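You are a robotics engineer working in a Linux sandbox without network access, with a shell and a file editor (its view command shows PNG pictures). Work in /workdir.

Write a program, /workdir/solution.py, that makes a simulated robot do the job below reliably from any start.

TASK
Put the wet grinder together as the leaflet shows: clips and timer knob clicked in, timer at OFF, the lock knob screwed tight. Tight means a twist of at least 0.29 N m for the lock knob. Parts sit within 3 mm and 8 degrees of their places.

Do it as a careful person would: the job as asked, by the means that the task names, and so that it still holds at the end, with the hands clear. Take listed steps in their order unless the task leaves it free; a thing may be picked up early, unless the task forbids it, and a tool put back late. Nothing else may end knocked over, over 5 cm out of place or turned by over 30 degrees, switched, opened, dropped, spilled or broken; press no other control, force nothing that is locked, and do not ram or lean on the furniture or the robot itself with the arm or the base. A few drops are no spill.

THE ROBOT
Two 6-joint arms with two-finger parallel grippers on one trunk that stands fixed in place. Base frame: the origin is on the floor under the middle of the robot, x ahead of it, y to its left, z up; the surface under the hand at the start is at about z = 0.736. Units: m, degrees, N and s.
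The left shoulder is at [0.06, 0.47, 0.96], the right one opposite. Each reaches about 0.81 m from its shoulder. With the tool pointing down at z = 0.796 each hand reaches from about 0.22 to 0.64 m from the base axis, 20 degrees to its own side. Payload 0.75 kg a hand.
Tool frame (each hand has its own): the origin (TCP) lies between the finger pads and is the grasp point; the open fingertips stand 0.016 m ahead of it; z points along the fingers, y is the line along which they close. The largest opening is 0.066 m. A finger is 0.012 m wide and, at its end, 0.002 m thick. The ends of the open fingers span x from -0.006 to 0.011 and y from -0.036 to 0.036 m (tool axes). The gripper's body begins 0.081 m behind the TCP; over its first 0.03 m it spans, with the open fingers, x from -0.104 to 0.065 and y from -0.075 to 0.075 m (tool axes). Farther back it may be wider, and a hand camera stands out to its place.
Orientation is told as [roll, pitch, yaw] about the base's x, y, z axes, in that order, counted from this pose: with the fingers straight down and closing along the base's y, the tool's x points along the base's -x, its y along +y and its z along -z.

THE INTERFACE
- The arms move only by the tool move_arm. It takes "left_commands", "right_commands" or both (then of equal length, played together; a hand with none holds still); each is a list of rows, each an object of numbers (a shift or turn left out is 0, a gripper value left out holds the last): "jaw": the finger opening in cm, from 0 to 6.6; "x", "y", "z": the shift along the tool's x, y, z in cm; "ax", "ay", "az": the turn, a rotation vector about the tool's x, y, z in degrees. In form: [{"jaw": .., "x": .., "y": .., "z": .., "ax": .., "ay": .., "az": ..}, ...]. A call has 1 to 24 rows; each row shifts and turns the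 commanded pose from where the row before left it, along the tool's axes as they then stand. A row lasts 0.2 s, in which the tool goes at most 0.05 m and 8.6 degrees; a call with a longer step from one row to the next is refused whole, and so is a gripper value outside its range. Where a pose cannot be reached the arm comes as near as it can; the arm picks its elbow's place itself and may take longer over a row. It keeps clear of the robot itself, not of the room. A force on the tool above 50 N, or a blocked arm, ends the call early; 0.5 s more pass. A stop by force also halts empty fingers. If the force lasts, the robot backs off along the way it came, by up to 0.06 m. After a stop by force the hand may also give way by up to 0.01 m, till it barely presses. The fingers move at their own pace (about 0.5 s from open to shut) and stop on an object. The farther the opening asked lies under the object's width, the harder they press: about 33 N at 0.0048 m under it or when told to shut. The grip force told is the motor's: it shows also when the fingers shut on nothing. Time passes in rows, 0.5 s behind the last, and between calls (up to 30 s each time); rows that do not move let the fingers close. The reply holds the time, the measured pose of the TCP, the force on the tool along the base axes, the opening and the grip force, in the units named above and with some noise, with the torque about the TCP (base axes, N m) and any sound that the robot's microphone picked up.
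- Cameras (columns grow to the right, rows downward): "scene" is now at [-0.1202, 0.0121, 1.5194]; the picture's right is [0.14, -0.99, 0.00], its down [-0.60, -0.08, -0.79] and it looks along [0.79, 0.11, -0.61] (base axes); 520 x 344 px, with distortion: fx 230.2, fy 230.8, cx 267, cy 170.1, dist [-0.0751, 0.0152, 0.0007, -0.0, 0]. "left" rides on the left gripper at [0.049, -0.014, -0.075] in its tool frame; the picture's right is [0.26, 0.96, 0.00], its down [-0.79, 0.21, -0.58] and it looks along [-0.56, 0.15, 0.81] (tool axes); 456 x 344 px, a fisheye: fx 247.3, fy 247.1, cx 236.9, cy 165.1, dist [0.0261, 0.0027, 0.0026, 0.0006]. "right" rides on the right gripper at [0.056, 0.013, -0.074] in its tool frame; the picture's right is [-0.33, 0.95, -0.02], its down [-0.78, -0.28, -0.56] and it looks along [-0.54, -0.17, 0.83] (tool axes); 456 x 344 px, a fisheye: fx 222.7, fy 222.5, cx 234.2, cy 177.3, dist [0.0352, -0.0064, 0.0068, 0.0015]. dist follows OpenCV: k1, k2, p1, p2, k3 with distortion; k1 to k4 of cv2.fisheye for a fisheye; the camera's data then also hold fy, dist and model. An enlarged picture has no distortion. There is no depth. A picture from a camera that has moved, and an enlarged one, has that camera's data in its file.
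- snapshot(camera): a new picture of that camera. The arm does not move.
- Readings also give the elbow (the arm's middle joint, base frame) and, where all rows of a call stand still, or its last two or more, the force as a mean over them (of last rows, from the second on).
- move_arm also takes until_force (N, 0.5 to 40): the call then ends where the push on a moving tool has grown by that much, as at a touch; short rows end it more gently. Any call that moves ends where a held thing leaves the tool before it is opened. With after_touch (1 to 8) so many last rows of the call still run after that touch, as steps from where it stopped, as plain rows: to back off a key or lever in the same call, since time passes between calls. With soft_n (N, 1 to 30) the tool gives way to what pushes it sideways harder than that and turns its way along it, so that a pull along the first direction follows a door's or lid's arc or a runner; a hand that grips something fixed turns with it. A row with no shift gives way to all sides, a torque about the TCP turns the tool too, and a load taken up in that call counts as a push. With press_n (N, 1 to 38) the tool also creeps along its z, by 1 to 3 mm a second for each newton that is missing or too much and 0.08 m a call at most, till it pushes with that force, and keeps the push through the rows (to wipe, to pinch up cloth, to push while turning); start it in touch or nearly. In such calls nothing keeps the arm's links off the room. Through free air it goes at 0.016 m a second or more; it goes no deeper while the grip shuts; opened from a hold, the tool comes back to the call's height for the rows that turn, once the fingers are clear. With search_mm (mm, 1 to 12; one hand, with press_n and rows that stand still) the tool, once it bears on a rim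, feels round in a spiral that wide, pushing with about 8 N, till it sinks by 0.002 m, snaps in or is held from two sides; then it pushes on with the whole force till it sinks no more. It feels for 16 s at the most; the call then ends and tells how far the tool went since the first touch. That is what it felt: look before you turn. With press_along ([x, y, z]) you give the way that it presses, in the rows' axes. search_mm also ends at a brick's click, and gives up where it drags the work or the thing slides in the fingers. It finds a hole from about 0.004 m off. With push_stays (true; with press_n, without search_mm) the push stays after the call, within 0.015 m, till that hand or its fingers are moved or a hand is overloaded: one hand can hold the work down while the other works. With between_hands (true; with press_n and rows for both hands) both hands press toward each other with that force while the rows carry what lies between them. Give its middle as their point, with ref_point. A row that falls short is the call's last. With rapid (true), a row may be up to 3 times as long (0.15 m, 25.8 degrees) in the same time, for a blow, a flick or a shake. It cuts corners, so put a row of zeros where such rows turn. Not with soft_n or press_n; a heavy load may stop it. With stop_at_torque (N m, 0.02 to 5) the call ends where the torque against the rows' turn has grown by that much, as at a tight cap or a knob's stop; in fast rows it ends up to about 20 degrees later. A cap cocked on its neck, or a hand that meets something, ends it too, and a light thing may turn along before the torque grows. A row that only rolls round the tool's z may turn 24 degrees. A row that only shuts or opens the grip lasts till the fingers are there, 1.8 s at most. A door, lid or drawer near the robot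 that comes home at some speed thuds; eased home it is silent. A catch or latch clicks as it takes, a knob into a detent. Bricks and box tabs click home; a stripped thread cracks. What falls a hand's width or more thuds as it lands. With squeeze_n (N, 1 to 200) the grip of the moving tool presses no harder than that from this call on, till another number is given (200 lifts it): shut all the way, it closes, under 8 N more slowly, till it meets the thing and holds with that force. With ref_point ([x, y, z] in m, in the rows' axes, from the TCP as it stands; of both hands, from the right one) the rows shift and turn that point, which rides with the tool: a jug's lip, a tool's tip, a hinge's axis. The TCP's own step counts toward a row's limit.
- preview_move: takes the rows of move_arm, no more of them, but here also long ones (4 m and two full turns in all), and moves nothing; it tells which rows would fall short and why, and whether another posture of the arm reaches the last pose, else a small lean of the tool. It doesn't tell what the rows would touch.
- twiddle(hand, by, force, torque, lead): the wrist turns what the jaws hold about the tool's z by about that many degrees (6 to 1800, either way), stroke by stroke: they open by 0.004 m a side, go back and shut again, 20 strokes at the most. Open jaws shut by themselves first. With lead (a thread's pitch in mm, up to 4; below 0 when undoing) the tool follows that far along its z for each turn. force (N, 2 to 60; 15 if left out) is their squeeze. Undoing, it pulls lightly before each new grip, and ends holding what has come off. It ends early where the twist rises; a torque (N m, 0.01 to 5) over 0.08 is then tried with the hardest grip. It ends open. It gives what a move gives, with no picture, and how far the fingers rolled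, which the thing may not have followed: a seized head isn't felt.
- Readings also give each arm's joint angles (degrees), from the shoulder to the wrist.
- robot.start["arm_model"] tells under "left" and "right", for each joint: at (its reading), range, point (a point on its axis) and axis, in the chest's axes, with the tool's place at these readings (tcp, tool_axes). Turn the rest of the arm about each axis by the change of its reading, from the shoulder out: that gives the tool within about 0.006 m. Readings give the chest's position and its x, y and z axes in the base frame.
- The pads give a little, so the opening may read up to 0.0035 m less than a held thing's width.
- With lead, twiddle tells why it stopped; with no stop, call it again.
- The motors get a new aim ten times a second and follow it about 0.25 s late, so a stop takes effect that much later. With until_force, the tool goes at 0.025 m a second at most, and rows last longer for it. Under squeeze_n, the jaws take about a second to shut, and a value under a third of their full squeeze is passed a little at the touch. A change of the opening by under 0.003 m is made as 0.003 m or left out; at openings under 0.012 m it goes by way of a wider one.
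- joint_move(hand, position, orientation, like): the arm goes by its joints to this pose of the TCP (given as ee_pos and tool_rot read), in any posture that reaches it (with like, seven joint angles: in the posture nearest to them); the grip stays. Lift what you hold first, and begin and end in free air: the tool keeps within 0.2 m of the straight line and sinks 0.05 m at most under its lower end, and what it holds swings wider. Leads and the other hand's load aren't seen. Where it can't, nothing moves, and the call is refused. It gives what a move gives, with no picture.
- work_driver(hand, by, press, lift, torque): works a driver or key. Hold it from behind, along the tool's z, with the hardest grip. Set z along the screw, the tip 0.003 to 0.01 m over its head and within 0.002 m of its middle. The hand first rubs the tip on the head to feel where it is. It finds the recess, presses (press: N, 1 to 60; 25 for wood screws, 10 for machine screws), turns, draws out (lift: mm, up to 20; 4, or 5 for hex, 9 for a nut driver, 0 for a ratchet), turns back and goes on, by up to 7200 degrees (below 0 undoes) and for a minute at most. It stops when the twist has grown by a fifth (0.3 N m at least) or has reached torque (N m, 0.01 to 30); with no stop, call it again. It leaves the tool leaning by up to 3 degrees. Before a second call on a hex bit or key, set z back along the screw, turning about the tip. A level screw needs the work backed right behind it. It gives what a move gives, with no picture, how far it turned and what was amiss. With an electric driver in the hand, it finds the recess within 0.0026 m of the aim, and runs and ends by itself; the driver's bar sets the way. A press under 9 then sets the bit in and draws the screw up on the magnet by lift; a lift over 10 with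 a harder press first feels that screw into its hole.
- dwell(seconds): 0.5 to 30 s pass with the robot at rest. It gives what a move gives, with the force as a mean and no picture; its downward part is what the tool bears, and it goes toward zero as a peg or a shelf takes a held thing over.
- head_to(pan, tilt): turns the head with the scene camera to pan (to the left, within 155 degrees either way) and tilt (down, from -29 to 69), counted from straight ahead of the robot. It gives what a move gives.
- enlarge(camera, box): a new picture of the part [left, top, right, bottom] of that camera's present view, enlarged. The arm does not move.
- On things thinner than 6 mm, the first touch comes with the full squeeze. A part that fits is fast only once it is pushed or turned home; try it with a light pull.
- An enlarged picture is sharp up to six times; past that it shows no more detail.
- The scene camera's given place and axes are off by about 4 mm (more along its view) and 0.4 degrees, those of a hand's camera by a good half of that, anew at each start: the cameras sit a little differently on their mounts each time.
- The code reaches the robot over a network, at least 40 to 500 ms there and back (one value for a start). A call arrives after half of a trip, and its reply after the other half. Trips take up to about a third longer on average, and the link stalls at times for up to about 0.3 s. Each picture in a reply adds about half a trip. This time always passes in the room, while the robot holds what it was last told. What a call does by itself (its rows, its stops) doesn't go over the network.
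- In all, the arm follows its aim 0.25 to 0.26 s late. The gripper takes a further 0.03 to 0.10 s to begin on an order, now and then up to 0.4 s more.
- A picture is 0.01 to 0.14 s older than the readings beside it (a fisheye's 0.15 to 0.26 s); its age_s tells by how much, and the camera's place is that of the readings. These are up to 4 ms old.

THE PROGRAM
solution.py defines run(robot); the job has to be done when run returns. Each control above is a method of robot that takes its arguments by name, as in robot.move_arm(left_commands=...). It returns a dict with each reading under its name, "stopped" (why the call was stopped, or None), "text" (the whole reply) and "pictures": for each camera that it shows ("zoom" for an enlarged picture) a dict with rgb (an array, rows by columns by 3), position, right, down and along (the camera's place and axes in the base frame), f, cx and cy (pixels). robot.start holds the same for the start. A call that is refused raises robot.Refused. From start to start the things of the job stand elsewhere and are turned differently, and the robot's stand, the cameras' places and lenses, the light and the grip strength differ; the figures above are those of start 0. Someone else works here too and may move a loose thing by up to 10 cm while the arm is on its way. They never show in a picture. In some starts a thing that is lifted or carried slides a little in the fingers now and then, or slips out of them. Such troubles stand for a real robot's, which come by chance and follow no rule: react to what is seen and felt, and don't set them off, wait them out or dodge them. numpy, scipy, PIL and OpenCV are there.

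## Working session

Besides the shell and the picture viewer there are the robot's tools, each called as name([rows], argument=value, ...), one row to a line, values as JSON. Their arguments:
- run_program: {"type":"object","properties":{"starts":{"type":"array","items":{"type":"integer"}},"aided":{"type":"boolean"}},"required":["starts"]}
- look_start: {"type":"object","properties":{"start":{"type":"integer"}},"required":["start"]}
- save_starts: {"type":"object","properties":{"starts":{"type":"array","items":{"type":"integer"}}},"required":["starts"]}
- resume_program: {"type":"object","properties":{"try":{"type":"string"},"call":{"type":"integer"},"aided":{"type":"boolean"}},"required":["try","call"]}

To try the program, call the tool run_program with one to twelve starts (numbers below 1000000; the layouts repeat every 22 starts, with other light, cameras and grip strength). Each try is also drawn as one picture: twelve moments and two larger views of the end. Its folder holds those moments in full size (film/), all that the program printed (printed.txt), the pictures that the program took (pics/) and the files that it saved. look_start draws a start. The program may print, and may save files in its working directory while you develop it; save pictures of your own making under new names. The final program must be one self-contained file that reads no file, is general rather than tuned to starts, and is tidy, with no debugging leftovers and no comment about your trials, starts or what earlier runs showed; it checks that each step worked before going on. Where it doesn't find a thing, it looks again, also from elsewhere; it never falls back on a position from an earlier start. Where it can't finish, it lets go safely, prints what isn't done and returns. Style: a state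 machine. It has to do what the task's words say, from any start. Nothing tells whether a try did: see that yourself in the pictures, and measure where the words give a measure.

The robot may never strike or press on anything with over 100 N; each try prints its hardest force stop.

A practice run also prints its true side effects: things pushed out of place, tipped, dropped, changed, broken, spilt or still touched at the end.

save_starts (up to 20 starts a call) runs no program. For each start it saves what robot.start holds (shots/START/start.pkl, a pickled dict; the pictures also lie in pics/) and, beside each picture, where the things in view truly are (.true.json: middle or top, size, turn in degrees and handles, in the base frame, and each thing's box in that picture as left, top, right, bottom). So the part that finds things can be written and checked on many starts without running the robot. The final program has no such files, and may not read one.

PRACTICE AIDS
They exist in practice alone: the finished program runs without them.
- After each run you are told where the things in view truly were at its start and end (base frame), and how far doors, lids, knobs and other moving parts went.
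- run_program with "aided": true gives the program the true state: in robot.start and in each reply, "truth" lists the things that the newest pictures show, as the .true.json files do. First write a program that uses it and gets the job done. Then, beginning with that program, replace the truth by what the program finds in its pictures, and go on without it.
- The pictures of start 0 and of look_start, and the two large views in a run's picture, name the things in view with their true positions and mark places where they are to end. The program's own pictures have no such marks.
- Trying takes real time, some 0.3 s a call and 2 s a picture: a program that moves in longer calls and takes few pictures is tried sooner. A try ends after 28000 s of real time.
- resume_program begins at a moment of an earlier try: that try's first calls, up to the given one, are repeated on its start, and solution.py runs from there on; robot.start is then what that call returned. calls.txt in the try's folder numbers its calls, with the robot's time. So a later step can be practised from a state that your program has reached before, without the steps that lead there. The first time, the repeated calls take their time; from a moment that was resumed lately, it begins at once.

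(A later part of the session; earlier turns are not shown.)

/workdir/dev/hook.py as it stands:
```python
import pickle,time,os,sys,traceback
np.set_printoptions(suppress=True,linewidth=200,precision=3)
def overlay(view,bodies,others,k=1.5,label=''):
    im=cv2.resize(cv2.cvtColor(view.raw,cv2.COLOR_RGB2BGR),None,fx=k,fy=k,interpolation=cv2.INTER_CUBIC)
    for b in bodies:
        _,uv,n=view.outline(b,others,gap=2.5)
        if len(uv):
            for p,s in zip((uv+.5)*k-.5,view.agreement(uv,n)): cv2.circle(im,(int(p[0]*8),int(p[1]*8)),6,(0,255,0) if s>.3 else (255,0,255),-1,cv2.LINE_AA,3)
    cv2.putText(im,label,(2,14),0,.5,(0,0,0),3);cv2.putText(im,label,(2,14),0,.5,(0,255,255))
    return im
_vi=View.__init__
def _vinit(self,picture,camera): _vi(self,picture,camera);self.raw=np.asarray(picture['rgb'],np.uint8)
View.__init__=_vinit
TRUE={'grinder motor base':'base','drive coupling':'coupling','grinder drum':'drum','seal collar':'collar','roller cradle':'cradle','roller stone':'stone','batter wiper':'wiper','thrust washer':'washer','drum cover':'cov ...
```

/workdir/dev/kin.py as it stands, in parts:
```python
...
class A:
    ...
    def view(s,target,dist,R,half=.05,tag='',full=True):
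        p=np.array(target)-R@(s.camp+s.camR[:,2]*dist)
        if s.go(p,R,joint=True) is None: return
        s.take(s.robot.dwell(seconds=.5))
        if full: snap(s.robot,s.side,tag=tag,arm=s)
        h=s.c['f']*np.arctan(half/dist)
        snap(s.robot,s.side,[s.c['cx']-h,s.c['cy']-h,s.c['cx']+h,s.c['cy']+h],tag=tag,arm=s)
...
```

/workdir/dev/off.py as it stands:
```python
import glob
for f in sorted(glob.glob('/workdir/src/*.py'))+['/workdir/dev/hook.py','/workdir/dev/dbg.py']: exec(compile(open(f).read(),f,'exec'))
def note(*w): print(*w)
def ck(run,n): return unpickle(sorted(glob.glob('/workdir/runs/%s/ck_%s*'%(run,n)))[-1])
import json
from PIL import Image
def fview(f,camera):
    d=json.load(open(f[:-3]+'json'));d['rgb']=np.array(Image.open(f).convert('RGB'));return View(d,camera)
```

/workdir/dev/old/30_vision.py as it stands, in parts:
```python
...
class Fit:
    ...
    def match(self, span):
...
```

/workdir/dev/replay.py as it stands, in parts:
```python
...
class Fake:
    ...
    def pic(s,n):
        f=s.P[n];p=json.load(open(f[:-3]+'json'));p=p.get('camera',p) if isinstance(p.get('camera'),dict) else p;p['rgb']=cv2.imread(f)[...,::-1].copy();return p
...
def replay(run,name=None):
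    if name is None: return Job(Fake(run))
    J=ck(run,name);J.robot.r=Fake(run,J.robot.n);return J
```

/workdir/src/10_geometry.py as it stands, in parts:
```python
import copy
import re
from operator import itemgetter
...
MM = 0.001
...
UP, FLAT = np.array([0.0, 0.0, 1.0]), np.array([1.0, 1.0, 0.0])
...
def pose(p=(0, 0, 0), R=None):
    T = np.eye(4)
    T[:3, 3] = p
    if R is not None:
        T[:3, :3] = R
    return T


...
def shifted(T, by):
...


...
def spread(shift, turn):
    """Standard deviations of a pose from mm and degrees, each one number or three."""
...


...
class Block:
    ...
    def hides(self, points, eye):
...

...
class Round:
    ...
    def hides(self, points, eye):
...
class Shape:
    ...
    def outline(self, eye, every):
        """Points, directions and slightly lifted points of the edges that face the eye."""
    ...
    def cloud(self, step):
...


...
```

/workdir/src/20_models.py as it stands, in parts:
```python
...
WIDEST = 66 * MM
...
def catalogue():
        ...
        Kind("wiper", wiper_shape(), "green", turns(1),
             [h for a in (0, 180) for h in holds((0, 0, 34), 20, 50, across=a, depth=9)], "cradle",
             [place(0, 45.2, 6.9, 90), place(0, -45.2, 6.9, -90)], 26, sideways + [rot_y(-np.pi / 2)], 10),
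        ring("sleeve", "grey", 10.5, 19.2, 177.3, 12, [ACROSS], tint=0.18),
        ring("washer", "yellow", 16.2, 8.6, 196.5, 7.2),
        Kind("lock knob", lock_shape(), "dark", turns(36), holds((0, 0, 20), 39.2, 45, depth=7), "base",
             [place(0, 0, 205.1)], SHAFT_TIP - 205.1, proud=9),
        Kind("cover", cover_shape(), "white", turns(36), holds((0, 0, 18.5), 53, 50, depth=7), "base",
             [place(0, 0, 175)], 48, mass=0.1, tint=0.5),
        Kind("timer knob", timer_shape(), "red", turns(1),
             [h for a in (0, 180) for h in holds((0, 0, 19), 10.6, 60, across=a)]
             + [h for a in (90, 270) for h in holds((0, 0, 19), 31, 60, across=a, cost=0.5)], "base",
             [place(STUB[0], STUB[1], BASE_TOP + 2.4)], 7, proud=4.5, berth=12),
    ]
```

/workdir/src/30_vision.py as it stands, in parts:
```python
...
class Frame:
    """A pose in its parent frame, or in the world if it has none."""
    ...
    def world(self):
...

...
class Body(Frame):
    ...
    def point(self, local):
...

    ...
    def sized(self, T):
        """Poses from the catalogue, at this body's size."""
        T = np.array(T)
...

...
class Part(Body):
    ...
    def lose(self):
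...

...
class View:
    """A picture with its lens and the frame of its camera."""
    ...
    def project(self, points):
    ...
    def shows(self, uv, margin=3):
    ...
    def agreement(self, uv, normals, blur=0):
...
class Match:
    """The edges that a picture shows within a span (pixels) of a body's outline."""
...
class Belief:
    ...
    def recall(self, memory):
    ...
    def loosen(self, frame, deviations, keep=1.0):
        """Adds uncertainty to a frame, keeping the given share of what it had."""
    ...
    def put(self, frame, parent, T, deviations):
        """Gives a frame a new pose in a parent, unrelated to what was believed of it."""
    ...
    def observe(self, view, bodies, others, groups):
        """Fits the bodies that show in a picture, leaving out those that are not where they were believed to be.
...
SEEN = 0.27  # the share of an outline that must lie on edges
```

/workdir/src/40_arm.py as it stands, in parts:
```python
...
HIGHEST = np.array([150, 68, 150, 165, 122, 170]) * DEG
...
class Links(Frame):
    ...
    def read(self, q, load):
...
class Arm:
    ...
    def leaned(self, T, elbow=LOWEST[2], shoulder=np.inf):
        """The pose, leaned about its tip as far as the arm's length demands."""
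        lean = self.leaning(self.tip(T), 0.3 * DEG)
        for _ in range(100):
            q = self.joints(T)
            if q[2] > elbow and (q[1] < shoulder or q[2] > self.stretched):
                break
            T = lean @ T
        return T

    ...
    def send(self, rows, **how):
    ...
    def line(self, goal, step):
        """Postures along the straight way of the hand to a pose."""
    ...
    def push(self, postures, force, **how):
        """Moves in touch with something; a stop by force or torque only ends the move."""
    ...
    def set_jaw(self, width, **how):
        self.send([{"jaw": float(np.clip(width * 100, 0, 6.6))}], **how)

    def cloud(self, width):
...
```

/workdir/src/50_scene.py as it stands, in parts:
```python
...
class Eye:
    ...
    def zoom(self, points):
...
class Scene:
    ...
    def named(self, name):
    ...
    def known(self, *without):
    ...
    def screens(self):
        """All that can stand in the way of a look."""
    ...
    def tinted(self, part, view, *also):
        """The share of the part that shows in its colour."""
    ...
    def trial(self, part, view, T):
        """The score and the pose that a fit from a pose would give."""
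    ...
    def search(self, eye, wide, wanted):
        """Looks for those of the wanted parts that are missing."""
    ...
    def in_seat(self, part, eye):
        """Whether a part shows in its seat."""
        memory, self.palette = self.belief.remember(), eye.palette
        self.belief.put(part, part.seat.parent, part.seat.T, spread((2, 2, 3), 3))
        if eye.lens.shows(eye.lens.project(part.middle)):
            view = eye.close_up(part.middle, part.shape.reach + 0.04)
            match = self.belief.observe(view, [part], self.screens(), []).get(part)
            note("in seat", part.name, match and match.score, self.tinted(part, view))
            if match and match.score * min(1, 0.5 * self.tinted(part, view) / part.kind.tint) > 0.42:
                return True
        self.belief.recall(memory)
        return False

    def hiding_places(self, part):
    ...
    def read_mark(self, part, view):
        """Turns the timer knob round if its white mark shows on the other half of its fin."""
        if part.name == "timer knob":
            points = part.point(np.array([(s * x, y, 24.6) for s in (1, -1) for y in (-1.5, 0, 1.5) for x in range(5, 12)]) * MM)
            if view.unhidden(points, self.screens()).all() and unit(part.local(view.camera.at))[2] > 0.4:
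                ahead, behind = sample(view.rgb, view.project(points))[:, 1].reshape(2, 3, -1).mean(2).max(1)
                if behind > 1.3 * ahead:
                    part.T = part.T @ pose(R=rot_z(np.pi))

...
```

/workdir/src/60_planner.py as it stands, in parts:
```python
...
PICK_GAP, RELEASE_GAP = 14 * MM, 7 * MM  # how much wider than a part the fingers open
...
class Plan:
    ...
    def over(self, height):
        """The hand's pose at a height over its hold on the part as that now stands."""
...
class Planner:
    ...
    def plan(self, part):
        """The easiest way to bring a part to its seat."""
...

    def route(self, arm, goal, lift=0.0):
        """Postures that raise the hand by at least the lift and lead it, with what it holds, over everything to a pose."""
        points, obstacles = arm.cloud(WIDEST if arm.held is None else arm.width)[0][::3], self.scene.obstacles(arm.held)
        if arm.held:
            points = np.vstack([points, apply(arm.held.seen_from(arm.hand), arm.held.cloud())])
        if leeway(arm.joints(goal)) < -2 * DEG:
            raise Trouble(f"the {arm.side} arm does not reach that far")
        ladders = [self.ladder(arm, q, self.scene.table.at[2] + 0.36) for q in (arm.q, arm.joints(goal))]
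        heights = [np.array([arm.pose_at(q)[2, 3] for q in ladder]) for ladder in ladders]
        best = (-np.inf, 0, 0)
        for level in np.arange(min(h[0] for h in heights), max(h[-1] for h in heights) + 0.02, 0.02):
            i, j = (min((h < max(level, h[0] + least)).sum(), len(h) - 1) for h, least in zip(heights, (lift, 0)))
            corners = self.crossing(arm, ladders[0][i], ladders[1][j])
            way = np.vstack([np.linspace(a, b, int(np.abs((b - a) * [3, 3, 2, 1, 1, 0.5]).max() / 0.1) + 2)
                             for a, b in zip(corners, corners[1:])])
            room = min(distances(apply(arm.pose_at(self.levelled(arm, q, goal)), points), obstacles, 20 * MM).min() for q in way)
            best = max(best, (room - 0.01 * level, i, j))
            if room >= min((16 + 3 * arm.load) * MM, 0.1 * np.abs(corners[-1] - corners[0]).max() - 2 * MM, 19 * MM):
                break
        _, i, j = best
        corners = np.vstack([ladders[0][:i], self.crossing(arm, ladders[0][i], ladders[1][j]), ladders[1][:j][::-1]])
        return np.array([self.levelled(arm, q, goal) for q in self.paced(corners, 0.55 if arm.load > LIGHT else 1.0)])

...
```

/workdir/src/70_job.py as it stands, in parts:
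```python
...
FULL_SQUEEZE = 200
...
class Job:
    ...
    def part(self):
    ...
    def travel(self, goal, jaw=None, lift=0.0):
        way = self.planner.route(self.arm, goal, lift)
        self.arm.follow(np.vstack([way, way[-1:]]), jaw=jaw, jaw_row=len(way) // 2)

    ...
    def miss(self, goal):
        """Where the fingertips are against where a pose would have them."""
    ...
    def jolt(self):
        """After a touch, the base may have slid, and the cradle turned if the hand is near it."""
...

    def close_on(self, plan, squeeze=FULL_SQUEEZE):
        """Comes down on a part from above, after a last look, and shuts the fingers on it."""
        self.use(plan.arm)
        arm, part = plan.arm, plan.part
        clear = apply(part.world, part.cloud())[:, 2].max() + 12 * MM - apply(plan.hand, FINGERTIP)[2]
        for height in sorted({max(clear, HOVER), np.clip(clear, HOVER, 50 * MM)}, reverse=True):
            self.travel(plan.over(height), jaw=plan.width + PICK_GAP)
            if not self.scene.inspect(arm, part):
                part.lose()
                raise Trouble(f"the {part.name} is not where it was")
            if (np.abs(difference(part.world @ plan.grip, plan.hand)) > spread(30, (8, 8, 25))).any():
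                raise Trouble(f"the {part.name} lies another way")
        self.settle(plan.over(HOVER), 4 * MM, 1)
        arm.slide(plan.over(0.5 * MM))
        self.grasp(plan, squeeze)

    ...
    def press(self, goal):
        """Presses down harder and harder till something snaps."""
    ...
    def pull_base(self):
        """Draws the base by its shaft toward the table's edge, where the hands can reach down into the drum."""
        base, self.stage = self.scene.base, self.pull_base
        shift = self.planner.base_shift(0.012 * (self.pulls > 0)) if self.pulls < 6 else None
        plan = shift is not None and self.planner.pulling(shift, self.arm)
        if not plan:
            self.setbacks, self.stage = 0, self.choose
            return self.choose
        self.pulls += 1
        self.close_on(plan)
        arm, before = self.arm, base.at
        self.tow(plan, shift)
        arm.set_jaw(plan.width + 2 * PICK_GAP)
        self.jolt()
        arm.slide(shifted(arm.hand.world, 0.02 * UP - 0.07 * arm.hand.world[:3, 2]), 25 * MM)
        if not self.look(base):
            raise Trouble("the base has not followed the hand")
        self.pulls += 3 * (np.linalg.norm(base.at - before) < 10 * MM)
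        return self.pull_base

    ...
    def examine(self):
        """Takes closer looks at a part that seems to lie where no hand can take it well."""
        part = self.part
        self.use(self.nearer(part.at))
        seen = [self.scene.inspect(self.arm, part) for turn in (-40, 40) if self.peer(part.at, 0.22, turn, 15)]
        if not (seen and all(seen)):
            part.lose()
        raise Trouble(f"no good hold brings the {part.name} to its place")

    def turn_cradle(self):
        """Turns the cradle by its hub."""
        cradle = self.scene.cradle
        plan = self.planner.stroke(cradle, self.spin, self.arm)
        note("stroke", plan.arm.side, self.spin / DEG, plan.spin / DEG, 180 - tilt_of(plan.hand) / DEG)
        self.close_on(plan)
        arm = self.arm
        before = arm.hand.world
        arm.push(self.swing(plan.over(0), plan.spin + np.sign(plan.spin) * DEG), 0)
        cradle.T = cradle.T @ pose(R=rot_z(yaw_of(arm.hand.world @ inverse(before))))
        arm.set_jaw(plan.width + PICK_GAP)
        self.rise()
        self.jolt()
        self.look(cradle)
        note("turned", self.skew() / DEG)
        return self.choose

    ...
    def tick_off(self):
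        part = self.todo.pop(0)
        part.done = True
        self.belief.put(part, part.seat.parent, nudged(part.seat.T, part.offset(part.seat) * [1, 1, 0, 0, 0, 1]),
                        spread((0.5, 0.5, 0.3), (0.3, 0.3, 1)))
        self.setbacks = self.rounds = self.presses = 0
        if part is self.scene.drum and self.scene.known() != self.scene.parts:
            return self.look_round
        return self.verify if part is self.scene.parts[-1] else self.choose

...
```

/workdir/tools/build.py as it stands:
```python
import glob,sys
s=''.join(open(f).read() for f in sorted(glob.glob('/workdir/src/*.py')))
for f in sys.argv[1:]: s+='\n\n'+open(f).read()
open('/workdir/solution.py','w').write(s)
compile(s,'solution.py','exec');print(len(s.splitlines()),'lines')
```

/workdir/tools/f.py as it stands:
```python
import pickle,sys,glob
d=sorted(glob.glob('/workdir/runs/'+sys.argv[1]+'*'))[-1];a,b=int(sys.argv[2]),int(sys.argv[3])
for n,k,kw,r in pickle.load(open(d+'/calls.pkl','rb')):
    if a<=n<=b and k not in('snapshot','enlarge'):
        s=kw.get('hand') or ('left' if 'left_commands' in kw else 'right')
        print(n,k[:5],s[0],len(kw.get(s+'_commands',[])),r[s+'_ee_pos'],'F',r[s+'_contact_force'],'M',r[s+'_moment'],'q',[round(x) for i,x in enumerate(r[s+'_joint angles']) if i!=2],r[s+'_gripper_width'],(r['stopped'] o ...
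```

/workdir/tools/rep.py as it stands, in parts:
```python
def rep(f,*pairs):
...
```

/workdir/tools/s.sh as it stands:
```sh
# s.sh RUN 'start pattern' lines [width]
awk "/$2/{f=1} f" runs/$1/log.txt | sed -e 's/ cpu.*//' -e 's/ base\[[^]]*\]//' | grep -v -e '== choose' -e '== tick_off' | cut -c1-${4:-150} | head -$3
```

```bash
cd /workdir && python tools/f.py 045_start23 300 316 | cut -c1-140; python tools/rows.py 045_start23 303 | tail -4; grep -B22 -A12 "TROUBLE the wiper does" runs/045_start44/log.txt | sed -e 's/ cpu.*//' | cut -c1-170
```

```text
300 joint l 0 [0.2446, 0.4414, 1.0812] F [1.0, 0.8, 6.5] M [0.08, 0.34, -0.04] q [9, -31, 114, 0, 99, 12] 0.04 
301 move_ r 24 [0.719, -0.356, 0.8201] F [-9.9, -0.9, 3.3] M [0.01, 0.38, 0.12] q [6, 67, 26, 13, 67, -50] 0.0346 
303 move_ r 5 [0.7185, -0.3565, 0.8193] F [-33.3, -2.9, 1.0] M [0.13, -0.35, -0.06] q [6, 66, 29, 13, 65, -49] 0.0346 
304 move_ r 4 [0.7218, -0.3545, 0.7928] F [-33.7, -4.3, 4.4] M [-0.01, 0.06, 0.05] q [6, 69, 28, 13, 62, -50] 0.0346 
305 move_ r 5 [0.7195, -0.3539, 0.7879] F [15.2, 1.6, 1.3] M [0.06, 0.39, 0.1] q [7, 69, 29, 13, 62, -50] 0.0346 
306 move_ r 4 [0.7248, -0.3524, 0.8036] F [-13.7, -2.2, -5.6] M [0.01, -0.38, -0.1] q [7, 68, 27, 13, 62, -50] 0.0346 
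307 move_ r 1 [0.7245, -0.3527, 0.8016] F [35.0, 3.9, -4.2] M [-0.01, 0.41, 0.09] q [7, 69, 28, 13, 62, -50] 0.0416 
308 move_ r 24 [0.251, -0.4407, 1.0786] F [9.5, 0.5, 6.4] M [0.09, -0.3, 0.06] q [10, -32, 116, -1, 95, 3] 0.0416 
309 move_ r 1 [0.2508, -0.4407, 1.0782] F [8.9, 1.1, 6.0] M [0.11, -0.19, 0.08] q [10, -32, 116, -1, 95, 4] 0.0416 
310 joint r 0 [0.2515, -0.4404, 1.0759] F [-5.7, -2.2, -7.6] M [0.01, -0.4, 0.0] q [10, -32, 116, -1, 95, 4] 0.0416 
312 move_ r 24 [0.7015, -0.3581, 0.915] F [7.0, 0.5, 5.9] M [-0.04, 0.34, 0.06] q [7, 56, 30, 9, 73, 133] 0.0346 
313 move_ r 4 [0.7142, -0.3601, 0.8251] F [-21.5, -2.7, 3.1] M [-0.14, 0.4, 0.11] q [7, 64, 31, 9, 65, 133] 0.0346 
315 move_ r 4 [0.7158, -0.3569, 0.7899] F [-30.8, -4.2, 3.2] M [0.08, -0.18, -0.07] q [7, 68, 30, 9, 63, 132] 0.0346 
316 move_ r 1 [0.7157, -0.3566, 0.7899] F [-24.5, -3.8, 4.0] M [0.05, 0.29, 0.01] q [7, 68, 30, 9, 63, 132] 0.0194 
   3 [  6.5  65.   27.4  13.   66.6 -49.7] [ 0.72  -0.354  0.839]
   4 [  6.7  65.   28.8  12.7  64.4 -48.8] [ 0.722 -0.352  0.832]
   5 [  6.7  65.   28.8  12.7  64.4 -48.8] [ 0.722 -0.352  0.832]
 to [  6.4  65.9  29.1  12.6  64.6 -49.4] [0.7185, -0.3565, 0.8193] [-33.3, -2.9, 1.0] 
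298 550s == click clip
298 550s == tick_off clip
298 550s == choose wiper
298 550s plan wiper right 0.146 15.0 False 0.0
298 550s == pick wiper
303 564s   look 2 wipe:0.83/302  wipe[6.6, 4.2, -0.0]
306 568s at grip [-0.1, -0.9, -1.0]
307 569s width 19.1 20.2
308 570s == carry wiper
309 575s == align wiper
310 575s   look 9 base:0.82/120 crad:0.56/386 wipe:0.81/276  base[1.6, 3.9, 1.2] wipe[3.2, 4.6, 1.6]
310 575s align [1.2, 0.7, -37.1, -3.2, 2.1, -0.3] [0.7, -0.1, 0.5, -0.1, -3.3, -0.1]
312 577s   look 8 base:0.70/169 crad:0.60/500 wipe:0.73/479  base[1.6, 3.9, 1.3] wipe[3.1, 4.2, 1.7]
312 577s align [-0.1, 1.5, 3.4, 0.8, -0.6, 0.4] [1.2, -0.1, 0.4, 0.1, -2.6, 0.1]
314 580s == insert wiper
315 582s insert 0 [0.6, 0.4, 7.8] [8.4, 9.0, 20.3]
317 584s insert 1 [-0.0, -0.3, 8.1] [3.5, 3.2, 16.1]
319 587s insert 2 [1.2, 2.6, 8.5] [12.0, 14.7, 13.7]
321 590s insert 3 [3.3, 0.8, 7.9] [9.8, 10.7, 20.8]
323 593s insert 4 [0.0, 1.6, 8.1] [3.0, 3.3, 17.1]
325 596s insert 5 [2.6, 1.6, 8.1] [7.5, 7.6, 18.0]
327 599s insert 6 [1.2, -1.6, 7.8] [8.1, 9.9, 20.1]
328 600s TROUBLE the wiper does not go into its place
328 600s == recover wiper
329 600s   look 5 base:0.75/180 crad:0.39/167 ston:0.33/72  base[1.3, 3.5, 1.3]
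329 600s == align wiper
330 600s   look 8 base:0.72/166 crad:0.55/501 wipe:0.72/491  base[1.6, 3.8, 1.3] wipe[3.0, 3.6, 1.3]
330 600s align [-0.0, 0.7, 3.0, 1.6, -0.9, 1.0] [1.3, -0.1, 0.2, -0.0, -1.0, 0.1]
331 603s == insert wiper
332 605s insert 0 [1.0, 1.1, 8.0] [8.6, 9.8, 21.3]
334 608s insert 1 [0.4, -0.2, 7.7] [8.8, 7.7, 19.4]
336 611s insert 2 [0.5, 2.2, 8.4] [-1.9, 0.4, 14.5]
338 614s insert 3 [1.1, -1.8, -6.6] [3.1, 2.9, 5.9]
339 615s insert 0 [0.6, -0.8, -1.5] [3.1, 2.2, 7.9]
339 615s == release wiper
```

```bash
cd /workdir && cat > tools/ins.py <<'E'
import glob,sys,re,collections
R=collections.defaultdict(list)
for f in sorted(sum([glob.glob('/workdir/runs/%s_start*/log.txt'%r) for r in sys.argv[1:]],[])):
    cur=None
    for l in open(f):
        m=re.search(r'== (\w+) (.*) cpu',l)
        if m:
            if cur: R[cur[0]].append('%d%s'%(cur[1],'' if m[1]=='release' else '!')+('(%s)'%f.split('/')[3].replace('_start','.') if cur[1] else ''))
            cur=[m[2],0] if m[1]=='insert' else None
        m=re.search(r's insert (\d)',l)
        if m and cur: cur[1]+=m[1]!='0'
for k,v in R.items(): print(k,'%d x0'%v.count('0'),*[x for x in v if x!='0'])
E
python tools/ins.py 042 043 045; grep -n -A16 "def lower" /tmp/src_043/70_job.py
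```

```text
coupling 28 x0
drum 23 x0 1(042.11) 1(042.2) 2!(043.2) 1(043.3) 1(045.32) 2(045.44)
collar 25 x0
cradle 23 x0 2(042.6) 1(043.11)
stone 44 x0 1!(042.4) 1!(042.4) 1!(042.4) 1(042.5) 1(042.9) 2!(043.11) 1(043.22) 2(043.7) 1(045.44)
clip 43 x0 2!(042.7) 1(045.29)
wiper 40 x0 2!(042.5) 2!(042.5) 2!(042.6) 2(042.9) 1(043.4) 2(045.32) 6!(045.44) 3(045.44) 1(045.44)
sleeve 17 x0
washer 24 x0
cover 18 x0 2(042.0) 2(043.11) 2(043.11) 2(045.25)
timer knob 18 x0 2!(043.3) 1(043.3) 2!(043.8) 2!(043.8) 2!(043.8) 2!(043.8) 2!(043.8)
190:    def lower(self, goal, room, step):
191-        """Lowers the held part to a pose, wiggling it where it catches; tells whether it got there."""
192-        arm, ring = self.arm, Round.spokes(1, 0.8)
193-        for attempt in range(3):
194-            if attempt:
195-                touching, radius = shifted(goal, (self.miss(goal)[2] - MM) * UP), (0.7 + min(arm.load, 0.5)) * MM * attempt
196-                arm.push(np.array([arm.joints(arm.swayed(touching, radius * way)) for way in ring]),
197-                         attempt * ring * (arm.load < LIGHT) - UP)
198-            arm.push(arm.line(shifted(goal, -2 * MM * UP), step), -2 * UP)
199-            note("insert", attempt, self.miss(goal) / MM, arm.force)
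200-            if self.miss(goal)[2] < room:
201-                return True
202-        return False
203-
204-    def skew(self):
205-        """How far the cradle is turned from where the leaflet shows it."""
206-        return self.scene.cradle.offset(self.scene.cradle.seat)[5]
```

```bash
cd /workdir && cat dev/replay.py; cat > /tmp/t.py <<'E'
exec(open('/workdir/dev/replay.py').read())
def note(*w):pass
for run in ('045_start23',):
    J=ck(run,'0*calibrate');S=J.scene;p=S.named('sleeve')[0];print(p.at,p.found);S.palette=S.head.palette
    for f in sorted(glob.glob('/workdir/runs/%s/pics/*zoom.png'%run))[:8]:
        v=fview(f,S.head.camera)
        if v.shows(v.project(p.middle)):
            T=p.world;p.found=False;print(f[-12:],S.trial(p,v,T)[0],S.tinted(p,v),S.tinted(p,v,'wood'),S.tinted(p,v,'table'),len(v.outline(p)[0]),Match(v,p,S.screens(),1).count)
E
python /tmp/t.py
```

```text
# replays a run's recorded replies offline: J=replay('038_start7') or replay(run,'ckname')
exec(open('/workdir/dev/off.py').read())
import json
class Fake:
    class Refused(Exception): pass
    def __init__(s,run,after=0):
        d='/workdir/runs/'+run;L=pickle.load(open(d+'/calls.pkl','rb'))
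        s.start=pickle.load(open(d+'/start.pkl' if os.path.exists(d+'/start.pkl') else '/workdir/shots/%s/start.pkl'%run.split('start')[1],'rb'))
        P=[f for f in sorted(glob.glob(d+'/pics/*.png'),key=lambda f:int(f.split('/')[-1].split('_')[0])) if '/000_' not in f]
        N=[n for n,k,_,_ in L if k in('snapshot','enlarge')];s.P=dict(zip(N,P[-len(N):]));s.L=[l for l in L if l[0]>after]
    def pic(s,n):
        f=s.P[n];p=json.load(open(f[:-3]+'json'));p=p.get('camera',p) if isinstance(p.get('camera'),dict) else p;p['rgb']=cv2.imread(f)[...,::-1].copy();return p
    def __getattr__(s,k):
        def f(**kw):
            n,kk,_,r=s.L.pop(0);assert k==kk,(n,k,kk);s.n=n
            if n in s.P: r['pictures']={'zoom' if k=='enlarge' else kw['camera']:s.pic(n)}
            return r
        return f
Belief.observe=_ob;Job.step=lambda self,state:state()
def replay(run,name=None):
    if name is None: return Job(Fake(run))
    J=ck(run,name);J.robot.r=Fake(run,J.robot.n);return J
[0.731 0.171 0.77 ] True
006_zoom.png 0.36438043399333264 0.34308668895108946 0.9420398153812368 0.36479793059214144 16 16
008_zoom.png 0.4236788592179444 0.16534442710127986 0.9482532845831031 0.1890978220146656 37 37
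010_zoom.png 0.4770948076179591 0.16122573759702083 0.9439207503593476 0.18528827229288622 56 56
106_zoom.png 0.0014642476683650357 0.8938943919324408 0.8939149770153869 0.9921373258681079 25 25
```

```bash
cd /workdir && cp -r src /tmp/src_045 && PYTHONPATH=tools python - <<'E'
from rep import *
rep('src/40_arm.py',
"if q[2] > elbow and (q[1] < shoulder or q[2] > self.stretched):","if q[2] > elbow and (q[1] < min(shoulder, HIGHEST[1]) or q[2] > self.stretched):",
"""        self.send([{"jaw": float(np.clip(width * 100, 0, 6.6))}], **how)
""","""        \"\"\"Moves the fingers alone; what became of that shows in their opening.\"\"\"
        with contextlib.suppress(Trouble):
            self.send([{"jaw": float(np.clip(width * 100, 0, 6.6))}], **how)
""")
rep('src/10_geometry.py',"import copy\n","import contextlib\nimport copy\n")
rep('src/60_planner.py',
"def route(self, arm, goal, lift=0.0):","def route(self, arm, goal, jaw, lift):",
"""        points, obstacles = arm.cloud(WIDEST if arm.held is None else arm.width)[0][::3], self.scene.obstacles(arm.held)
""","""        widths = np.linspace(arm.width, min(jaw, WIDEST), int(abs(jaw - arm.width) / 0.025 + 1.8))
        points, obstacles = np.vstack([arm.cloud(width)[0][::3] for width in widths]), self.scene.obstacles(arm.held)
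""")
rep('src/50_scene.py',
"""            note("in seat", part.name, match and match.score, self.tinted(part, view))
            if match and match.score * min(1, 0.5 * self.tinted(part, view) / part.kind.tint) > 0.42:
                return True
        self.belief.recall(memory)
        return False
""","""            note("in seat", part.name, match and match.score, self.tinted(part, view), self.bared(part, view))
            if match and match.score > 0.4 and self.tinted(part, view) > part.kind.tint and self.bared(part, view) < SEEN:
                return True
        self.belief.recall(memory)
        return False

    def bared(self, part, view):
        \"\"\"How clearly the edges show that the part should hide.\"\"\"
        others, scores = [body for body in self.screens() if body is not part], []
        for body in self.known(part):
            points, uv, normals = view.outline(body, others)
            scores += list(view.agreement(uv, normals)[part.hides(body.point(points), view.camera.at)]) if len(uv) else []
        return sum(scores) / (len(scores) + 30)
""")
rep('src/20_models.py',"48, mass=0.1, tint=0.5)","48, mass=0.1, tint=0.3)")
rep('src/70_job.py',
"way = self.planner.route(self.arm, goal, lift)","way = self.planner.route(self.arm, goal, self.arm.width if jaw is None else jaw, lift)",
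"""    def close_on(self, plan, squeeze=FULL_SQUEEZE):""","""    def close_on(self, plan, squeeze=FULL_SQUEEZE, gap=PICK_GAP):""",
"self.travel(plan.over(height), jaw=plan.width + PICK_GAP)","self.travel(plan.over(height), jaw=plan.width + gap)",
"""        self.pulls += 1
        self.close_on(plan)
""","""        self.pulls += 1
        self.close_on(plan, gap=2 * PICK_GAP)
""",
"""        if not (seen and all(seen)):
            part.lose()
""","""        if self.setbacks % 2 or not all(seen):
            part.lose()
""",
"""            arm.set_jaw(plan.width + PICK_GAP)
            self.jolt()
            self.belief.loosen(part, spread((0, 0, 1), 0))
""","""            arm.push(np.array([arm.q] * 3), 0, jaw=plan.width + PICK_GAP, jaw_row=1)
            self.jolt()
            self.belief.loosen(part, spread((0, 0, 1), 0))
""",
"""        if part is self.scene.drum and self.scene.known() != self.scene.parts:
            return self.look_round
""","""        if part is self.scene.drum:
            self.scene.named("sleeve")[0].found = False  # easily mistaken, and the drum may have hidden the true one
            return self.look_round
""")
E
head -12 src/10_geometry.py; grep -n "def hides" -A14 src/*.py | head -50
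cat > /tmp/t.py <<'E'
exec(open('/workdir/dev/replay.py').read())
def note(*w):pass
for run,c,n in (('045_start25','*verify',508),('045_start33','5*verify',573),('045_start32','481_recover',485),('045_start23','370_recover',375),('045_start33','5*verify',577)):
    J=ck(run,c);S=J.scene;p=S.named('cover')[0];S.palette=S.head.palette;F=Fake(run)
    v=View(F.pic(n),S.head.camera);p.seat=Frame(p.sized(p.kind.seats)[0],S.base)
    for a in J.arms:
        for f in a.fingers: f.T=pose((0,0,-1))
    S.belief.put(p,S.base,p.seat.T,spread((2,2,3),3));m=S.belief.observe(v,[p],S.screens(),[]).get(p)
    print(run,n,m.score,S.tinted(p,v),S.bared(p,v))
E
python /tmp/t.py
```

```text
import contextlib
import copy
import re
from operator import itemgetter

import cv2
import numpy as np
from scipy.spatial import ConvexHull
from scipy.spatial.transform import Rotation

MM = 0.001
DEG = np.pi / 180
src/10_geometry.py:112:    def hides(self, points, eye):
src/10_geometry.py-113-        start = points @ self.planes[:, :3].T + self.planes[:, 3]
src/10_geometry.py-114-        rise = self.planes[:, :3] @ eye + self.planes[:, 3] - start
src/10_geometry.py-115-        t = -start / np.where(np.abs(rise) < 1e-12, 1e-12, rise)
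src/10_geometry.py-116-        return np.where(rise < 0, t, 0).max(1) < np.where(rise >= 0, t, 1).min(1)
src/10_geometry.py-117-
src/10_geometry.py-118-    def edges(self):
src/10_geometry.py-119-        """Rows of point, direction and the normals of the two faces that meet there."""
src/10_geometry.py-120-        rows = []
src/10_geometry.py-121-        for i, face in enumerate(self.hull.simplices):
src/10_geometry.py-122-            for k, j in enumerate(self.hull.neighbors[i]):
src/10_geometry.py-123-                n1, n2 = self.hull.equations[[i, j], :3]
src/10_geometry.py-124-                if j > i and n1 @ n2 < 0.9995:
src/10_geometry.py-125-                    a, b = self.corners[np.delete(face, k)]
src/10_geometry.py-126-                    n = max(1, round(np.linalg.norm(b - a) / Shape.SPACING))
--
src/10_geometry.py:164:    def hides(self, points, eye):
src/10_geometry.py-165-        p = apply(self.local, points)
src/10_geometry.py-166-        d = apply(self.local, eye) - p
src/10_geometry.py-167-        dz = np.where(np.abs(d[:, 2]) < 1e-9, 1e-9, d[:, 2])
src/10_geometry.py-168-        ta, tb = (self.z0 - p[:, 2]) / dz, (self.z1 - p[:, 2]) / dz
src/10_geometry.py-169-        lo, hi = np.maximum(np.minimum(ta, tb), 0), np.minimum(np.maximum(ta, tb), 1)
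src/10_geometry.py-170-        grow = self.slope * dz
src/10_geometry.py-171-        curve = (d[:, :2] ** 2).sum(1) - grow ** 2
src/10_geometry.py-172-        nearest = (self.radius(p[:, 2]) * grow - (p[:, :2] * d[:, :2]).sum(1)) / np.maximum(curve, 1e-12)
src/10_geometry.py-173-        t = np.stack([lo, hi, np.clip(nearest, lo, np.maximum(lo, hi))])
src/10_geometry.py-174-        r = np.hypot(p[:, 0] + t * d[:, 0], p[:, 1] + t * d[:, 1])
src/10_geometry.py-175-        return (lo < hi) & (r < self.radius(p[:, 2] + t * dz)).any(0) & (r.max(0) > self.bore)
src/10_geometry.py-176-
src/10_geometry.py-177-    def placed(self, points, *directions):
src/10_geometry.py-178-        R = self.frame[:3, :3]
--
src/10_geometry.py:243:    def hides(self, points, eye):
src/10_geometry.py-244-        hidden = np.zeros(len(points), bool)
src/10_geometry.py-245-        near = np.linalg.norm(np.cross(unit(points - eye), self.middle - eye), axis=1) < self.reach
src/10_geometry.py-246-        if near.any():
src/10_geometry.py-247-            hidden[near] = np.any([s.hides(points[near], eye) for s in self.solids], axis=0)
src/10_geometry.py-248-        return hidden
src/10_geometry.py-249-
src/10_geometry.py-250-    def outline(self, eye, every):
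src/10_geometry.py-251-        """Points, directions and slightly lifted points of the edges that face the eye."""
src/10_geometry.py-252-        p, n1, n2 = self.lines[:, :3], self.lines[:, 6:9], self.lines[:, 9:]
src/10_geometry.py-253-        f1, f2 = ((eye - p) * n1).sum(1) > 0, ((eye - p) * n2).sum(1) > 0
src/10_geometry.py-254-        shown = (f1 != f2) | (f1 & ((n1 * n2).sum(1) < 0.6))
src/10_geometry.py-255-        rows = np.vstack([np.c_[self.lines[shown, :6], unit(n1 + n2)[shown]]]
src/10_geometry.py-256-                         + [s.limbs(eye) for s in self.solids if s.drawn])[::every]
src/10_geometry.py-257-        lifted = rows[:, :3] + 0.1 * MM * rows[:, 6:]
--
src/30_vision.py:67:    def hides(self, points, eye):
src/30_vision.py-68-        return self.shape.hides(self.local(points), self.local(eye))
045_start25 508 0.7796436731724001 0.8588164038240226 0.18129290558733283
045_start33 573 0.766211245101463 0.5331907007460328 0.1936383159803684
045_start32 485 0.5426305475579061 0.406500728221571 0.5207536498549196
045_start23 375 0.4454538186339393 0.5076210317084866 0.49244027203848856
045_start33 577 0.7666988164994939 0.5361905033082384 0.1968444067195008
```

```bash
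cd /workdir && PYTHONPATH=tools python - <<'E'
from rep import *
rep('src/50_scene.py',"self.bared(part, view) < SEEN:","self.bared(part, view) < 0.34:")
rep('src/70_job.py',
"""        if part.name == "timer knob":
            self.press(goal)
        return self.release
""","""        if part.name == "timer knob":
            self.press(goal)
        elif part.name == "clip":
            self.snug(goal)
        return self.release
""",
"""    def skew(self):""","""    def snug(self, goal):
        \"\"\"Draws a clip in its slot toward its stone, since farther out it would topple into the drum.\"\"\"
        arm, inward = self.arm, -self.part.seat.world[:3, 0]
        for force in (1, 3, 5):
            if not arm.snapped and self.miss(goal) @ inward < 0.6 * MM:
                arm.push(arm.line(shifted(goal, 1.3 * MM * inward), MM), force * inward - UP)
                note("snug", force, self.miss(goal) @ inward / MM, self.miss(goal) / MM, arm.force)

    def skew(self):""")
E
cat > /tmp/x.py <<'E'
STOP=lambda s,p:s in('tick_off','find')
import glob
RESUME=glob.glob('/workdir/runs/045_start30/ck_235_insert*')[0]
E
python tools/build.py dev/hook.py dev/dbg.py /tmp/x.py; sed -n '234,238p' runs/045_start30/calls.txt | cut -c1-100
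```

```text
2677 lines
234 520.7 s move_arm
235 521.7 s move_arm
236 523.7 s move_arm
237 524.9 s move_arm
238 526.4 s move_arm
```

resume_program(try="045_start30", call=235, aided=true)

```text
start 30: the program ran to its end; ended at 540 s after 13 calls; force stops 0; side effects: the hand isn't clear of wg drum; picture: runs/046_start30/film.png
truly, at the start (base frame, m): grinder motor base middle [0.497, 0.112, 0.855], turned -98.0 degrees; drive coupling middle [0.358, -0.126, 0.761], turned 24.0 degrees; grinder drum middle [0.321, 0.399, 0.8], turned -99.0 degrees; seal collar middle [0.336, -0.192, 0.76], turned -81.0 degrees; roller cradle middle [0.645, -0.142, 0.788], turned -169.0 degrees; roller stone middle [0.515, -0.098, 0.783], turned 95.0 degrees; batter wiper middle [0.595, -0.259, 0.777], turned -146.0 degrees; roller stone middle [0.526, -0.195, 0.783], turned -85.0 degrees; batter wiper middle [0.518, -0.266, 0.777], turned -89.0 degrees; pressure sleeve middle [0.507, 0.493, 0.765], turned 1.0 degrees; thrust washer middle [0.346, -0.24, 0.76], turned 54.0 degrees; drum cover middle [0.624, 0.417, 0.768], turned 46.0 degrees; axle clip middle [0.441, -0.11, 0.767], turned 23.0 degrees; axle clip middle [0.435, -0.148, 0.76], turned 124.0 degrees; lock knob middle [0.372, -0.323, 0.77], turned -164.0 degrees; timer knob middle [0.42, -0.249, 0.768], turned 15.0 degrees
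truly, at the end (base frame, m): grinder motor base middle [0.388, 0.093, 0.855], turned -101.0 degrees; grinder drum middle [0.409, 0.089, 0.884], turned -133.0 degrees; roller cradle middle [0.409, 0.088, 0.893], turned -119.0 degrees; roller stone middle [0.388, 0.05, 0.881], turned 62.0 degrees; batter wiper middle [0.595, -0.259, 0.777], turned -146.0 degrees; roller stone middle [0.43, 0.126, 0.881], turned 62.0 degrees; batter wiper middle [0.518, -0.266, 0.777], turned -89.0 degrees; pressure sleeve middle [0.507, 0.493, 0.765], turned 1.0 degrees; thrust washer middle [0.346, -0.24, 0.76], turned 54.0 degrees; drum cover middle [0.624, 0.417, 0.768], turned 46.0 degrees; axle clip middle [0.441, -0.11, 0.767], turned 23.0 degrees; axle clip middle [0.444, 0.153, 0.9], turned -119.0 degrees; lock knob middle [0.372, -0.323, 0.77], turned -164.0 degrees; timer knob middle [0.42, -0.249, 0.768], turned 15.0 degrees; parts board middle [0.493, 0.403, 0.751], turned -85.0 degrees; parts board middle [0.522, -0.19, 0.753], turned -85.0 degrees
left: ['clip']
```

```bash
cd /workdir; bash tools/s.sh 046_start30 . 30; cat > /tmp/x.py <<'E'
STOP=lambda s,p:s in('tick_off','find')
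import glob
RESUME=glob.glob('/workdir/runs/045_start29/ck_368_insert*')[0]
E
python tools/build.py dev/hook.py dev/dbg.py /tmp/x.py
```

```text
235 522s == insert clip
236 524s insert 0 [0.6, 1.3, 1.5] [3.7, -6.7, 12.1]
237 525s snug 1 2.3 [-0.6, -2.3, 2.0] [-9.4, 16.0, 1.0]
237 525s == release clip
241 529s   look 7 base:0.78/162 crad:0.64/469 ston:0.33/183 clip:0.76/73  clip[-0.1, -1.0, -0.8]
241 529s seated clip True [-0.6, -0.3, 2.1, -0.2, 0.7, -1.6]
241 529s == click clip
244 536s SOUND ['heard: snap']
245 537s press 14 [-1.5, 1.9, -3.8] [16.9, -15.3, 11.9]
248 540s   look 7 base:0.79/265 crad:0.72/479 clip:0.66/86  clip[1.0, 0.4, -0.4]
248 540s clicked True True [1.2, -0.1, 0.9, -0.2, 2.0, -1.4]
2677 lines
```

resume_program(try="045_start29", call=368, aided=true)

```text
start 29: the program ran to its end; ended at 641 s after 15 calls; force stops 1, the hardest at 64 N; side effects: none; picture: runs/047_start29/film.png
truly, at the start (base frame, m): grinder motor base middle [0.574, 0.039, 0.842], turned 86.0 degrees; drive coupling middle [0.418, -0.191, 0.752], turned 61.0 degrees; grinder drum middle [0.397, 0.275, 0.79], turned 10.0 degrees; seal collar middle [0.416, -0.268, 0.751], turned 128.0 degrees; roller cradle middle [0.681, -0.268, 0.777], turned -81.0 degrees; roller stone middle [0.569, -0.224, 0.774], turned 89.0 degrees; batter wiper middle [0.676, -0.412, 0.767], turned 173.0 degrees; roller stone middle [0.555, -0.31, 0.773], turned 82.0 degrees; batter wiper middle [0.481, -0.332, 0.767], turned 49.0 degrees; pressure sleeve middle [0.529, 0.416, 0.756], turned -174.0 degrees; thrust washer middle [0.389, -0.3, 0.751], turned -71.0 degrees; drum cover middle [0.629, 0.339, 0.759], turned -143.0 degrees; axle clip middle [0.485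, -0.211, 0.758], turned 34.0 degrees; axle clip middle [0.454, -0.224, 0.751], turned 52.0 degrees; lock knob middle [0.402, -0.381, 0.76], turned 76.0 degrees; timer knob middle [0.447, -0.352, 0.758], turned -13.0 degrees
truly, at the end (base frame, m): grinder motor base middle [0.477, 0.021, 0.842], turned 91.0 degrees; drive coupling middle [0.457, 0.02, 0.822], turned -10.0 degrees; grinder drum middle [0.457, 0.02, 0.87], turned -9.0 degrees; seal collar middle [0.457, 0.02, 0.878], turned 97.0 degrees; roller cradle middle [0.457, 0.021, 0.878], turned 44.0 degrees; roller stone middle [0.488, 0.052, 0.867], turned 44.0 degrees; batter wiper middle [0.676, -0.412, 0.767], turned 173.0 degrees; roller stone middle [0.426, -0.009, 0.867], turned -136.0 degrees; batter wiper middle [0.481, -0.332, 0.767], turned 49.0 degrees; pressure sleeve middle [0.529, 0.416, 0.756], turned -174.0 degrees; thrust washer middle [0.389, -0.3, 0.751], turned -71.0 degrees; drum cover middle [0.629, 0.339, 0.759], turned -143.0 degrees; axle clip middle [0.406, -0.028, 0.885], turned 45.0 degrees; axle clip middle [0.508, 0.07, 0.885], turned -136.0 degrees; lock knob middle [0.402, -0.381, 0.76], turned 76.0 degrees; timer knob middle [0.447, -0.352, 0.758], turned -13.0 degrees
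left: ['clip']
```

```bash
cd /workdir && bash tools/s.sh 047_start29 . 8; grep -h "mem" runs/045_start23/log.txt | awk '{if($NF!=p)print; p=$NF}'; echo 'STOP=lambda s,p:False' > /tmp/x.py; python tools/build.py dev/hook.py dev/dbg.py /tmp/x.py; (sleep 400; ps -eo rss,cmd --sort=-rss | head -9 | cut -c1-60 > /tmp/ps.txt; free -m >> /tmp/ps.txt) >/dev/null 2>&1 &
```

```text
368 622s == insert clip
369 623s insert 0 [0.6, 0.7, 4.5] [7.4, 11.0, 15.5]
371 626s insert 1 [-0.7, -0.6, -2.8] [6.1, 7.4, 7.3]
372 628s snug 1 1.1 [0.7, 0.9, 0.8] [-21.9, -26.4, -5.4]
372 628s == release clip
376 631s   look 8 base:0.75/169 crad:0.68/479 clip:0.37/20 clip:0.65/82  clip[-1.4, -0.9, -2.2]
376 631s seated clip True [1.0, -0.7, 1.0, 0.3, 0.3, 1.0]
376 631s == click clip
0 0s == survey coupling cpu 1 mem 485
2675 lines
```

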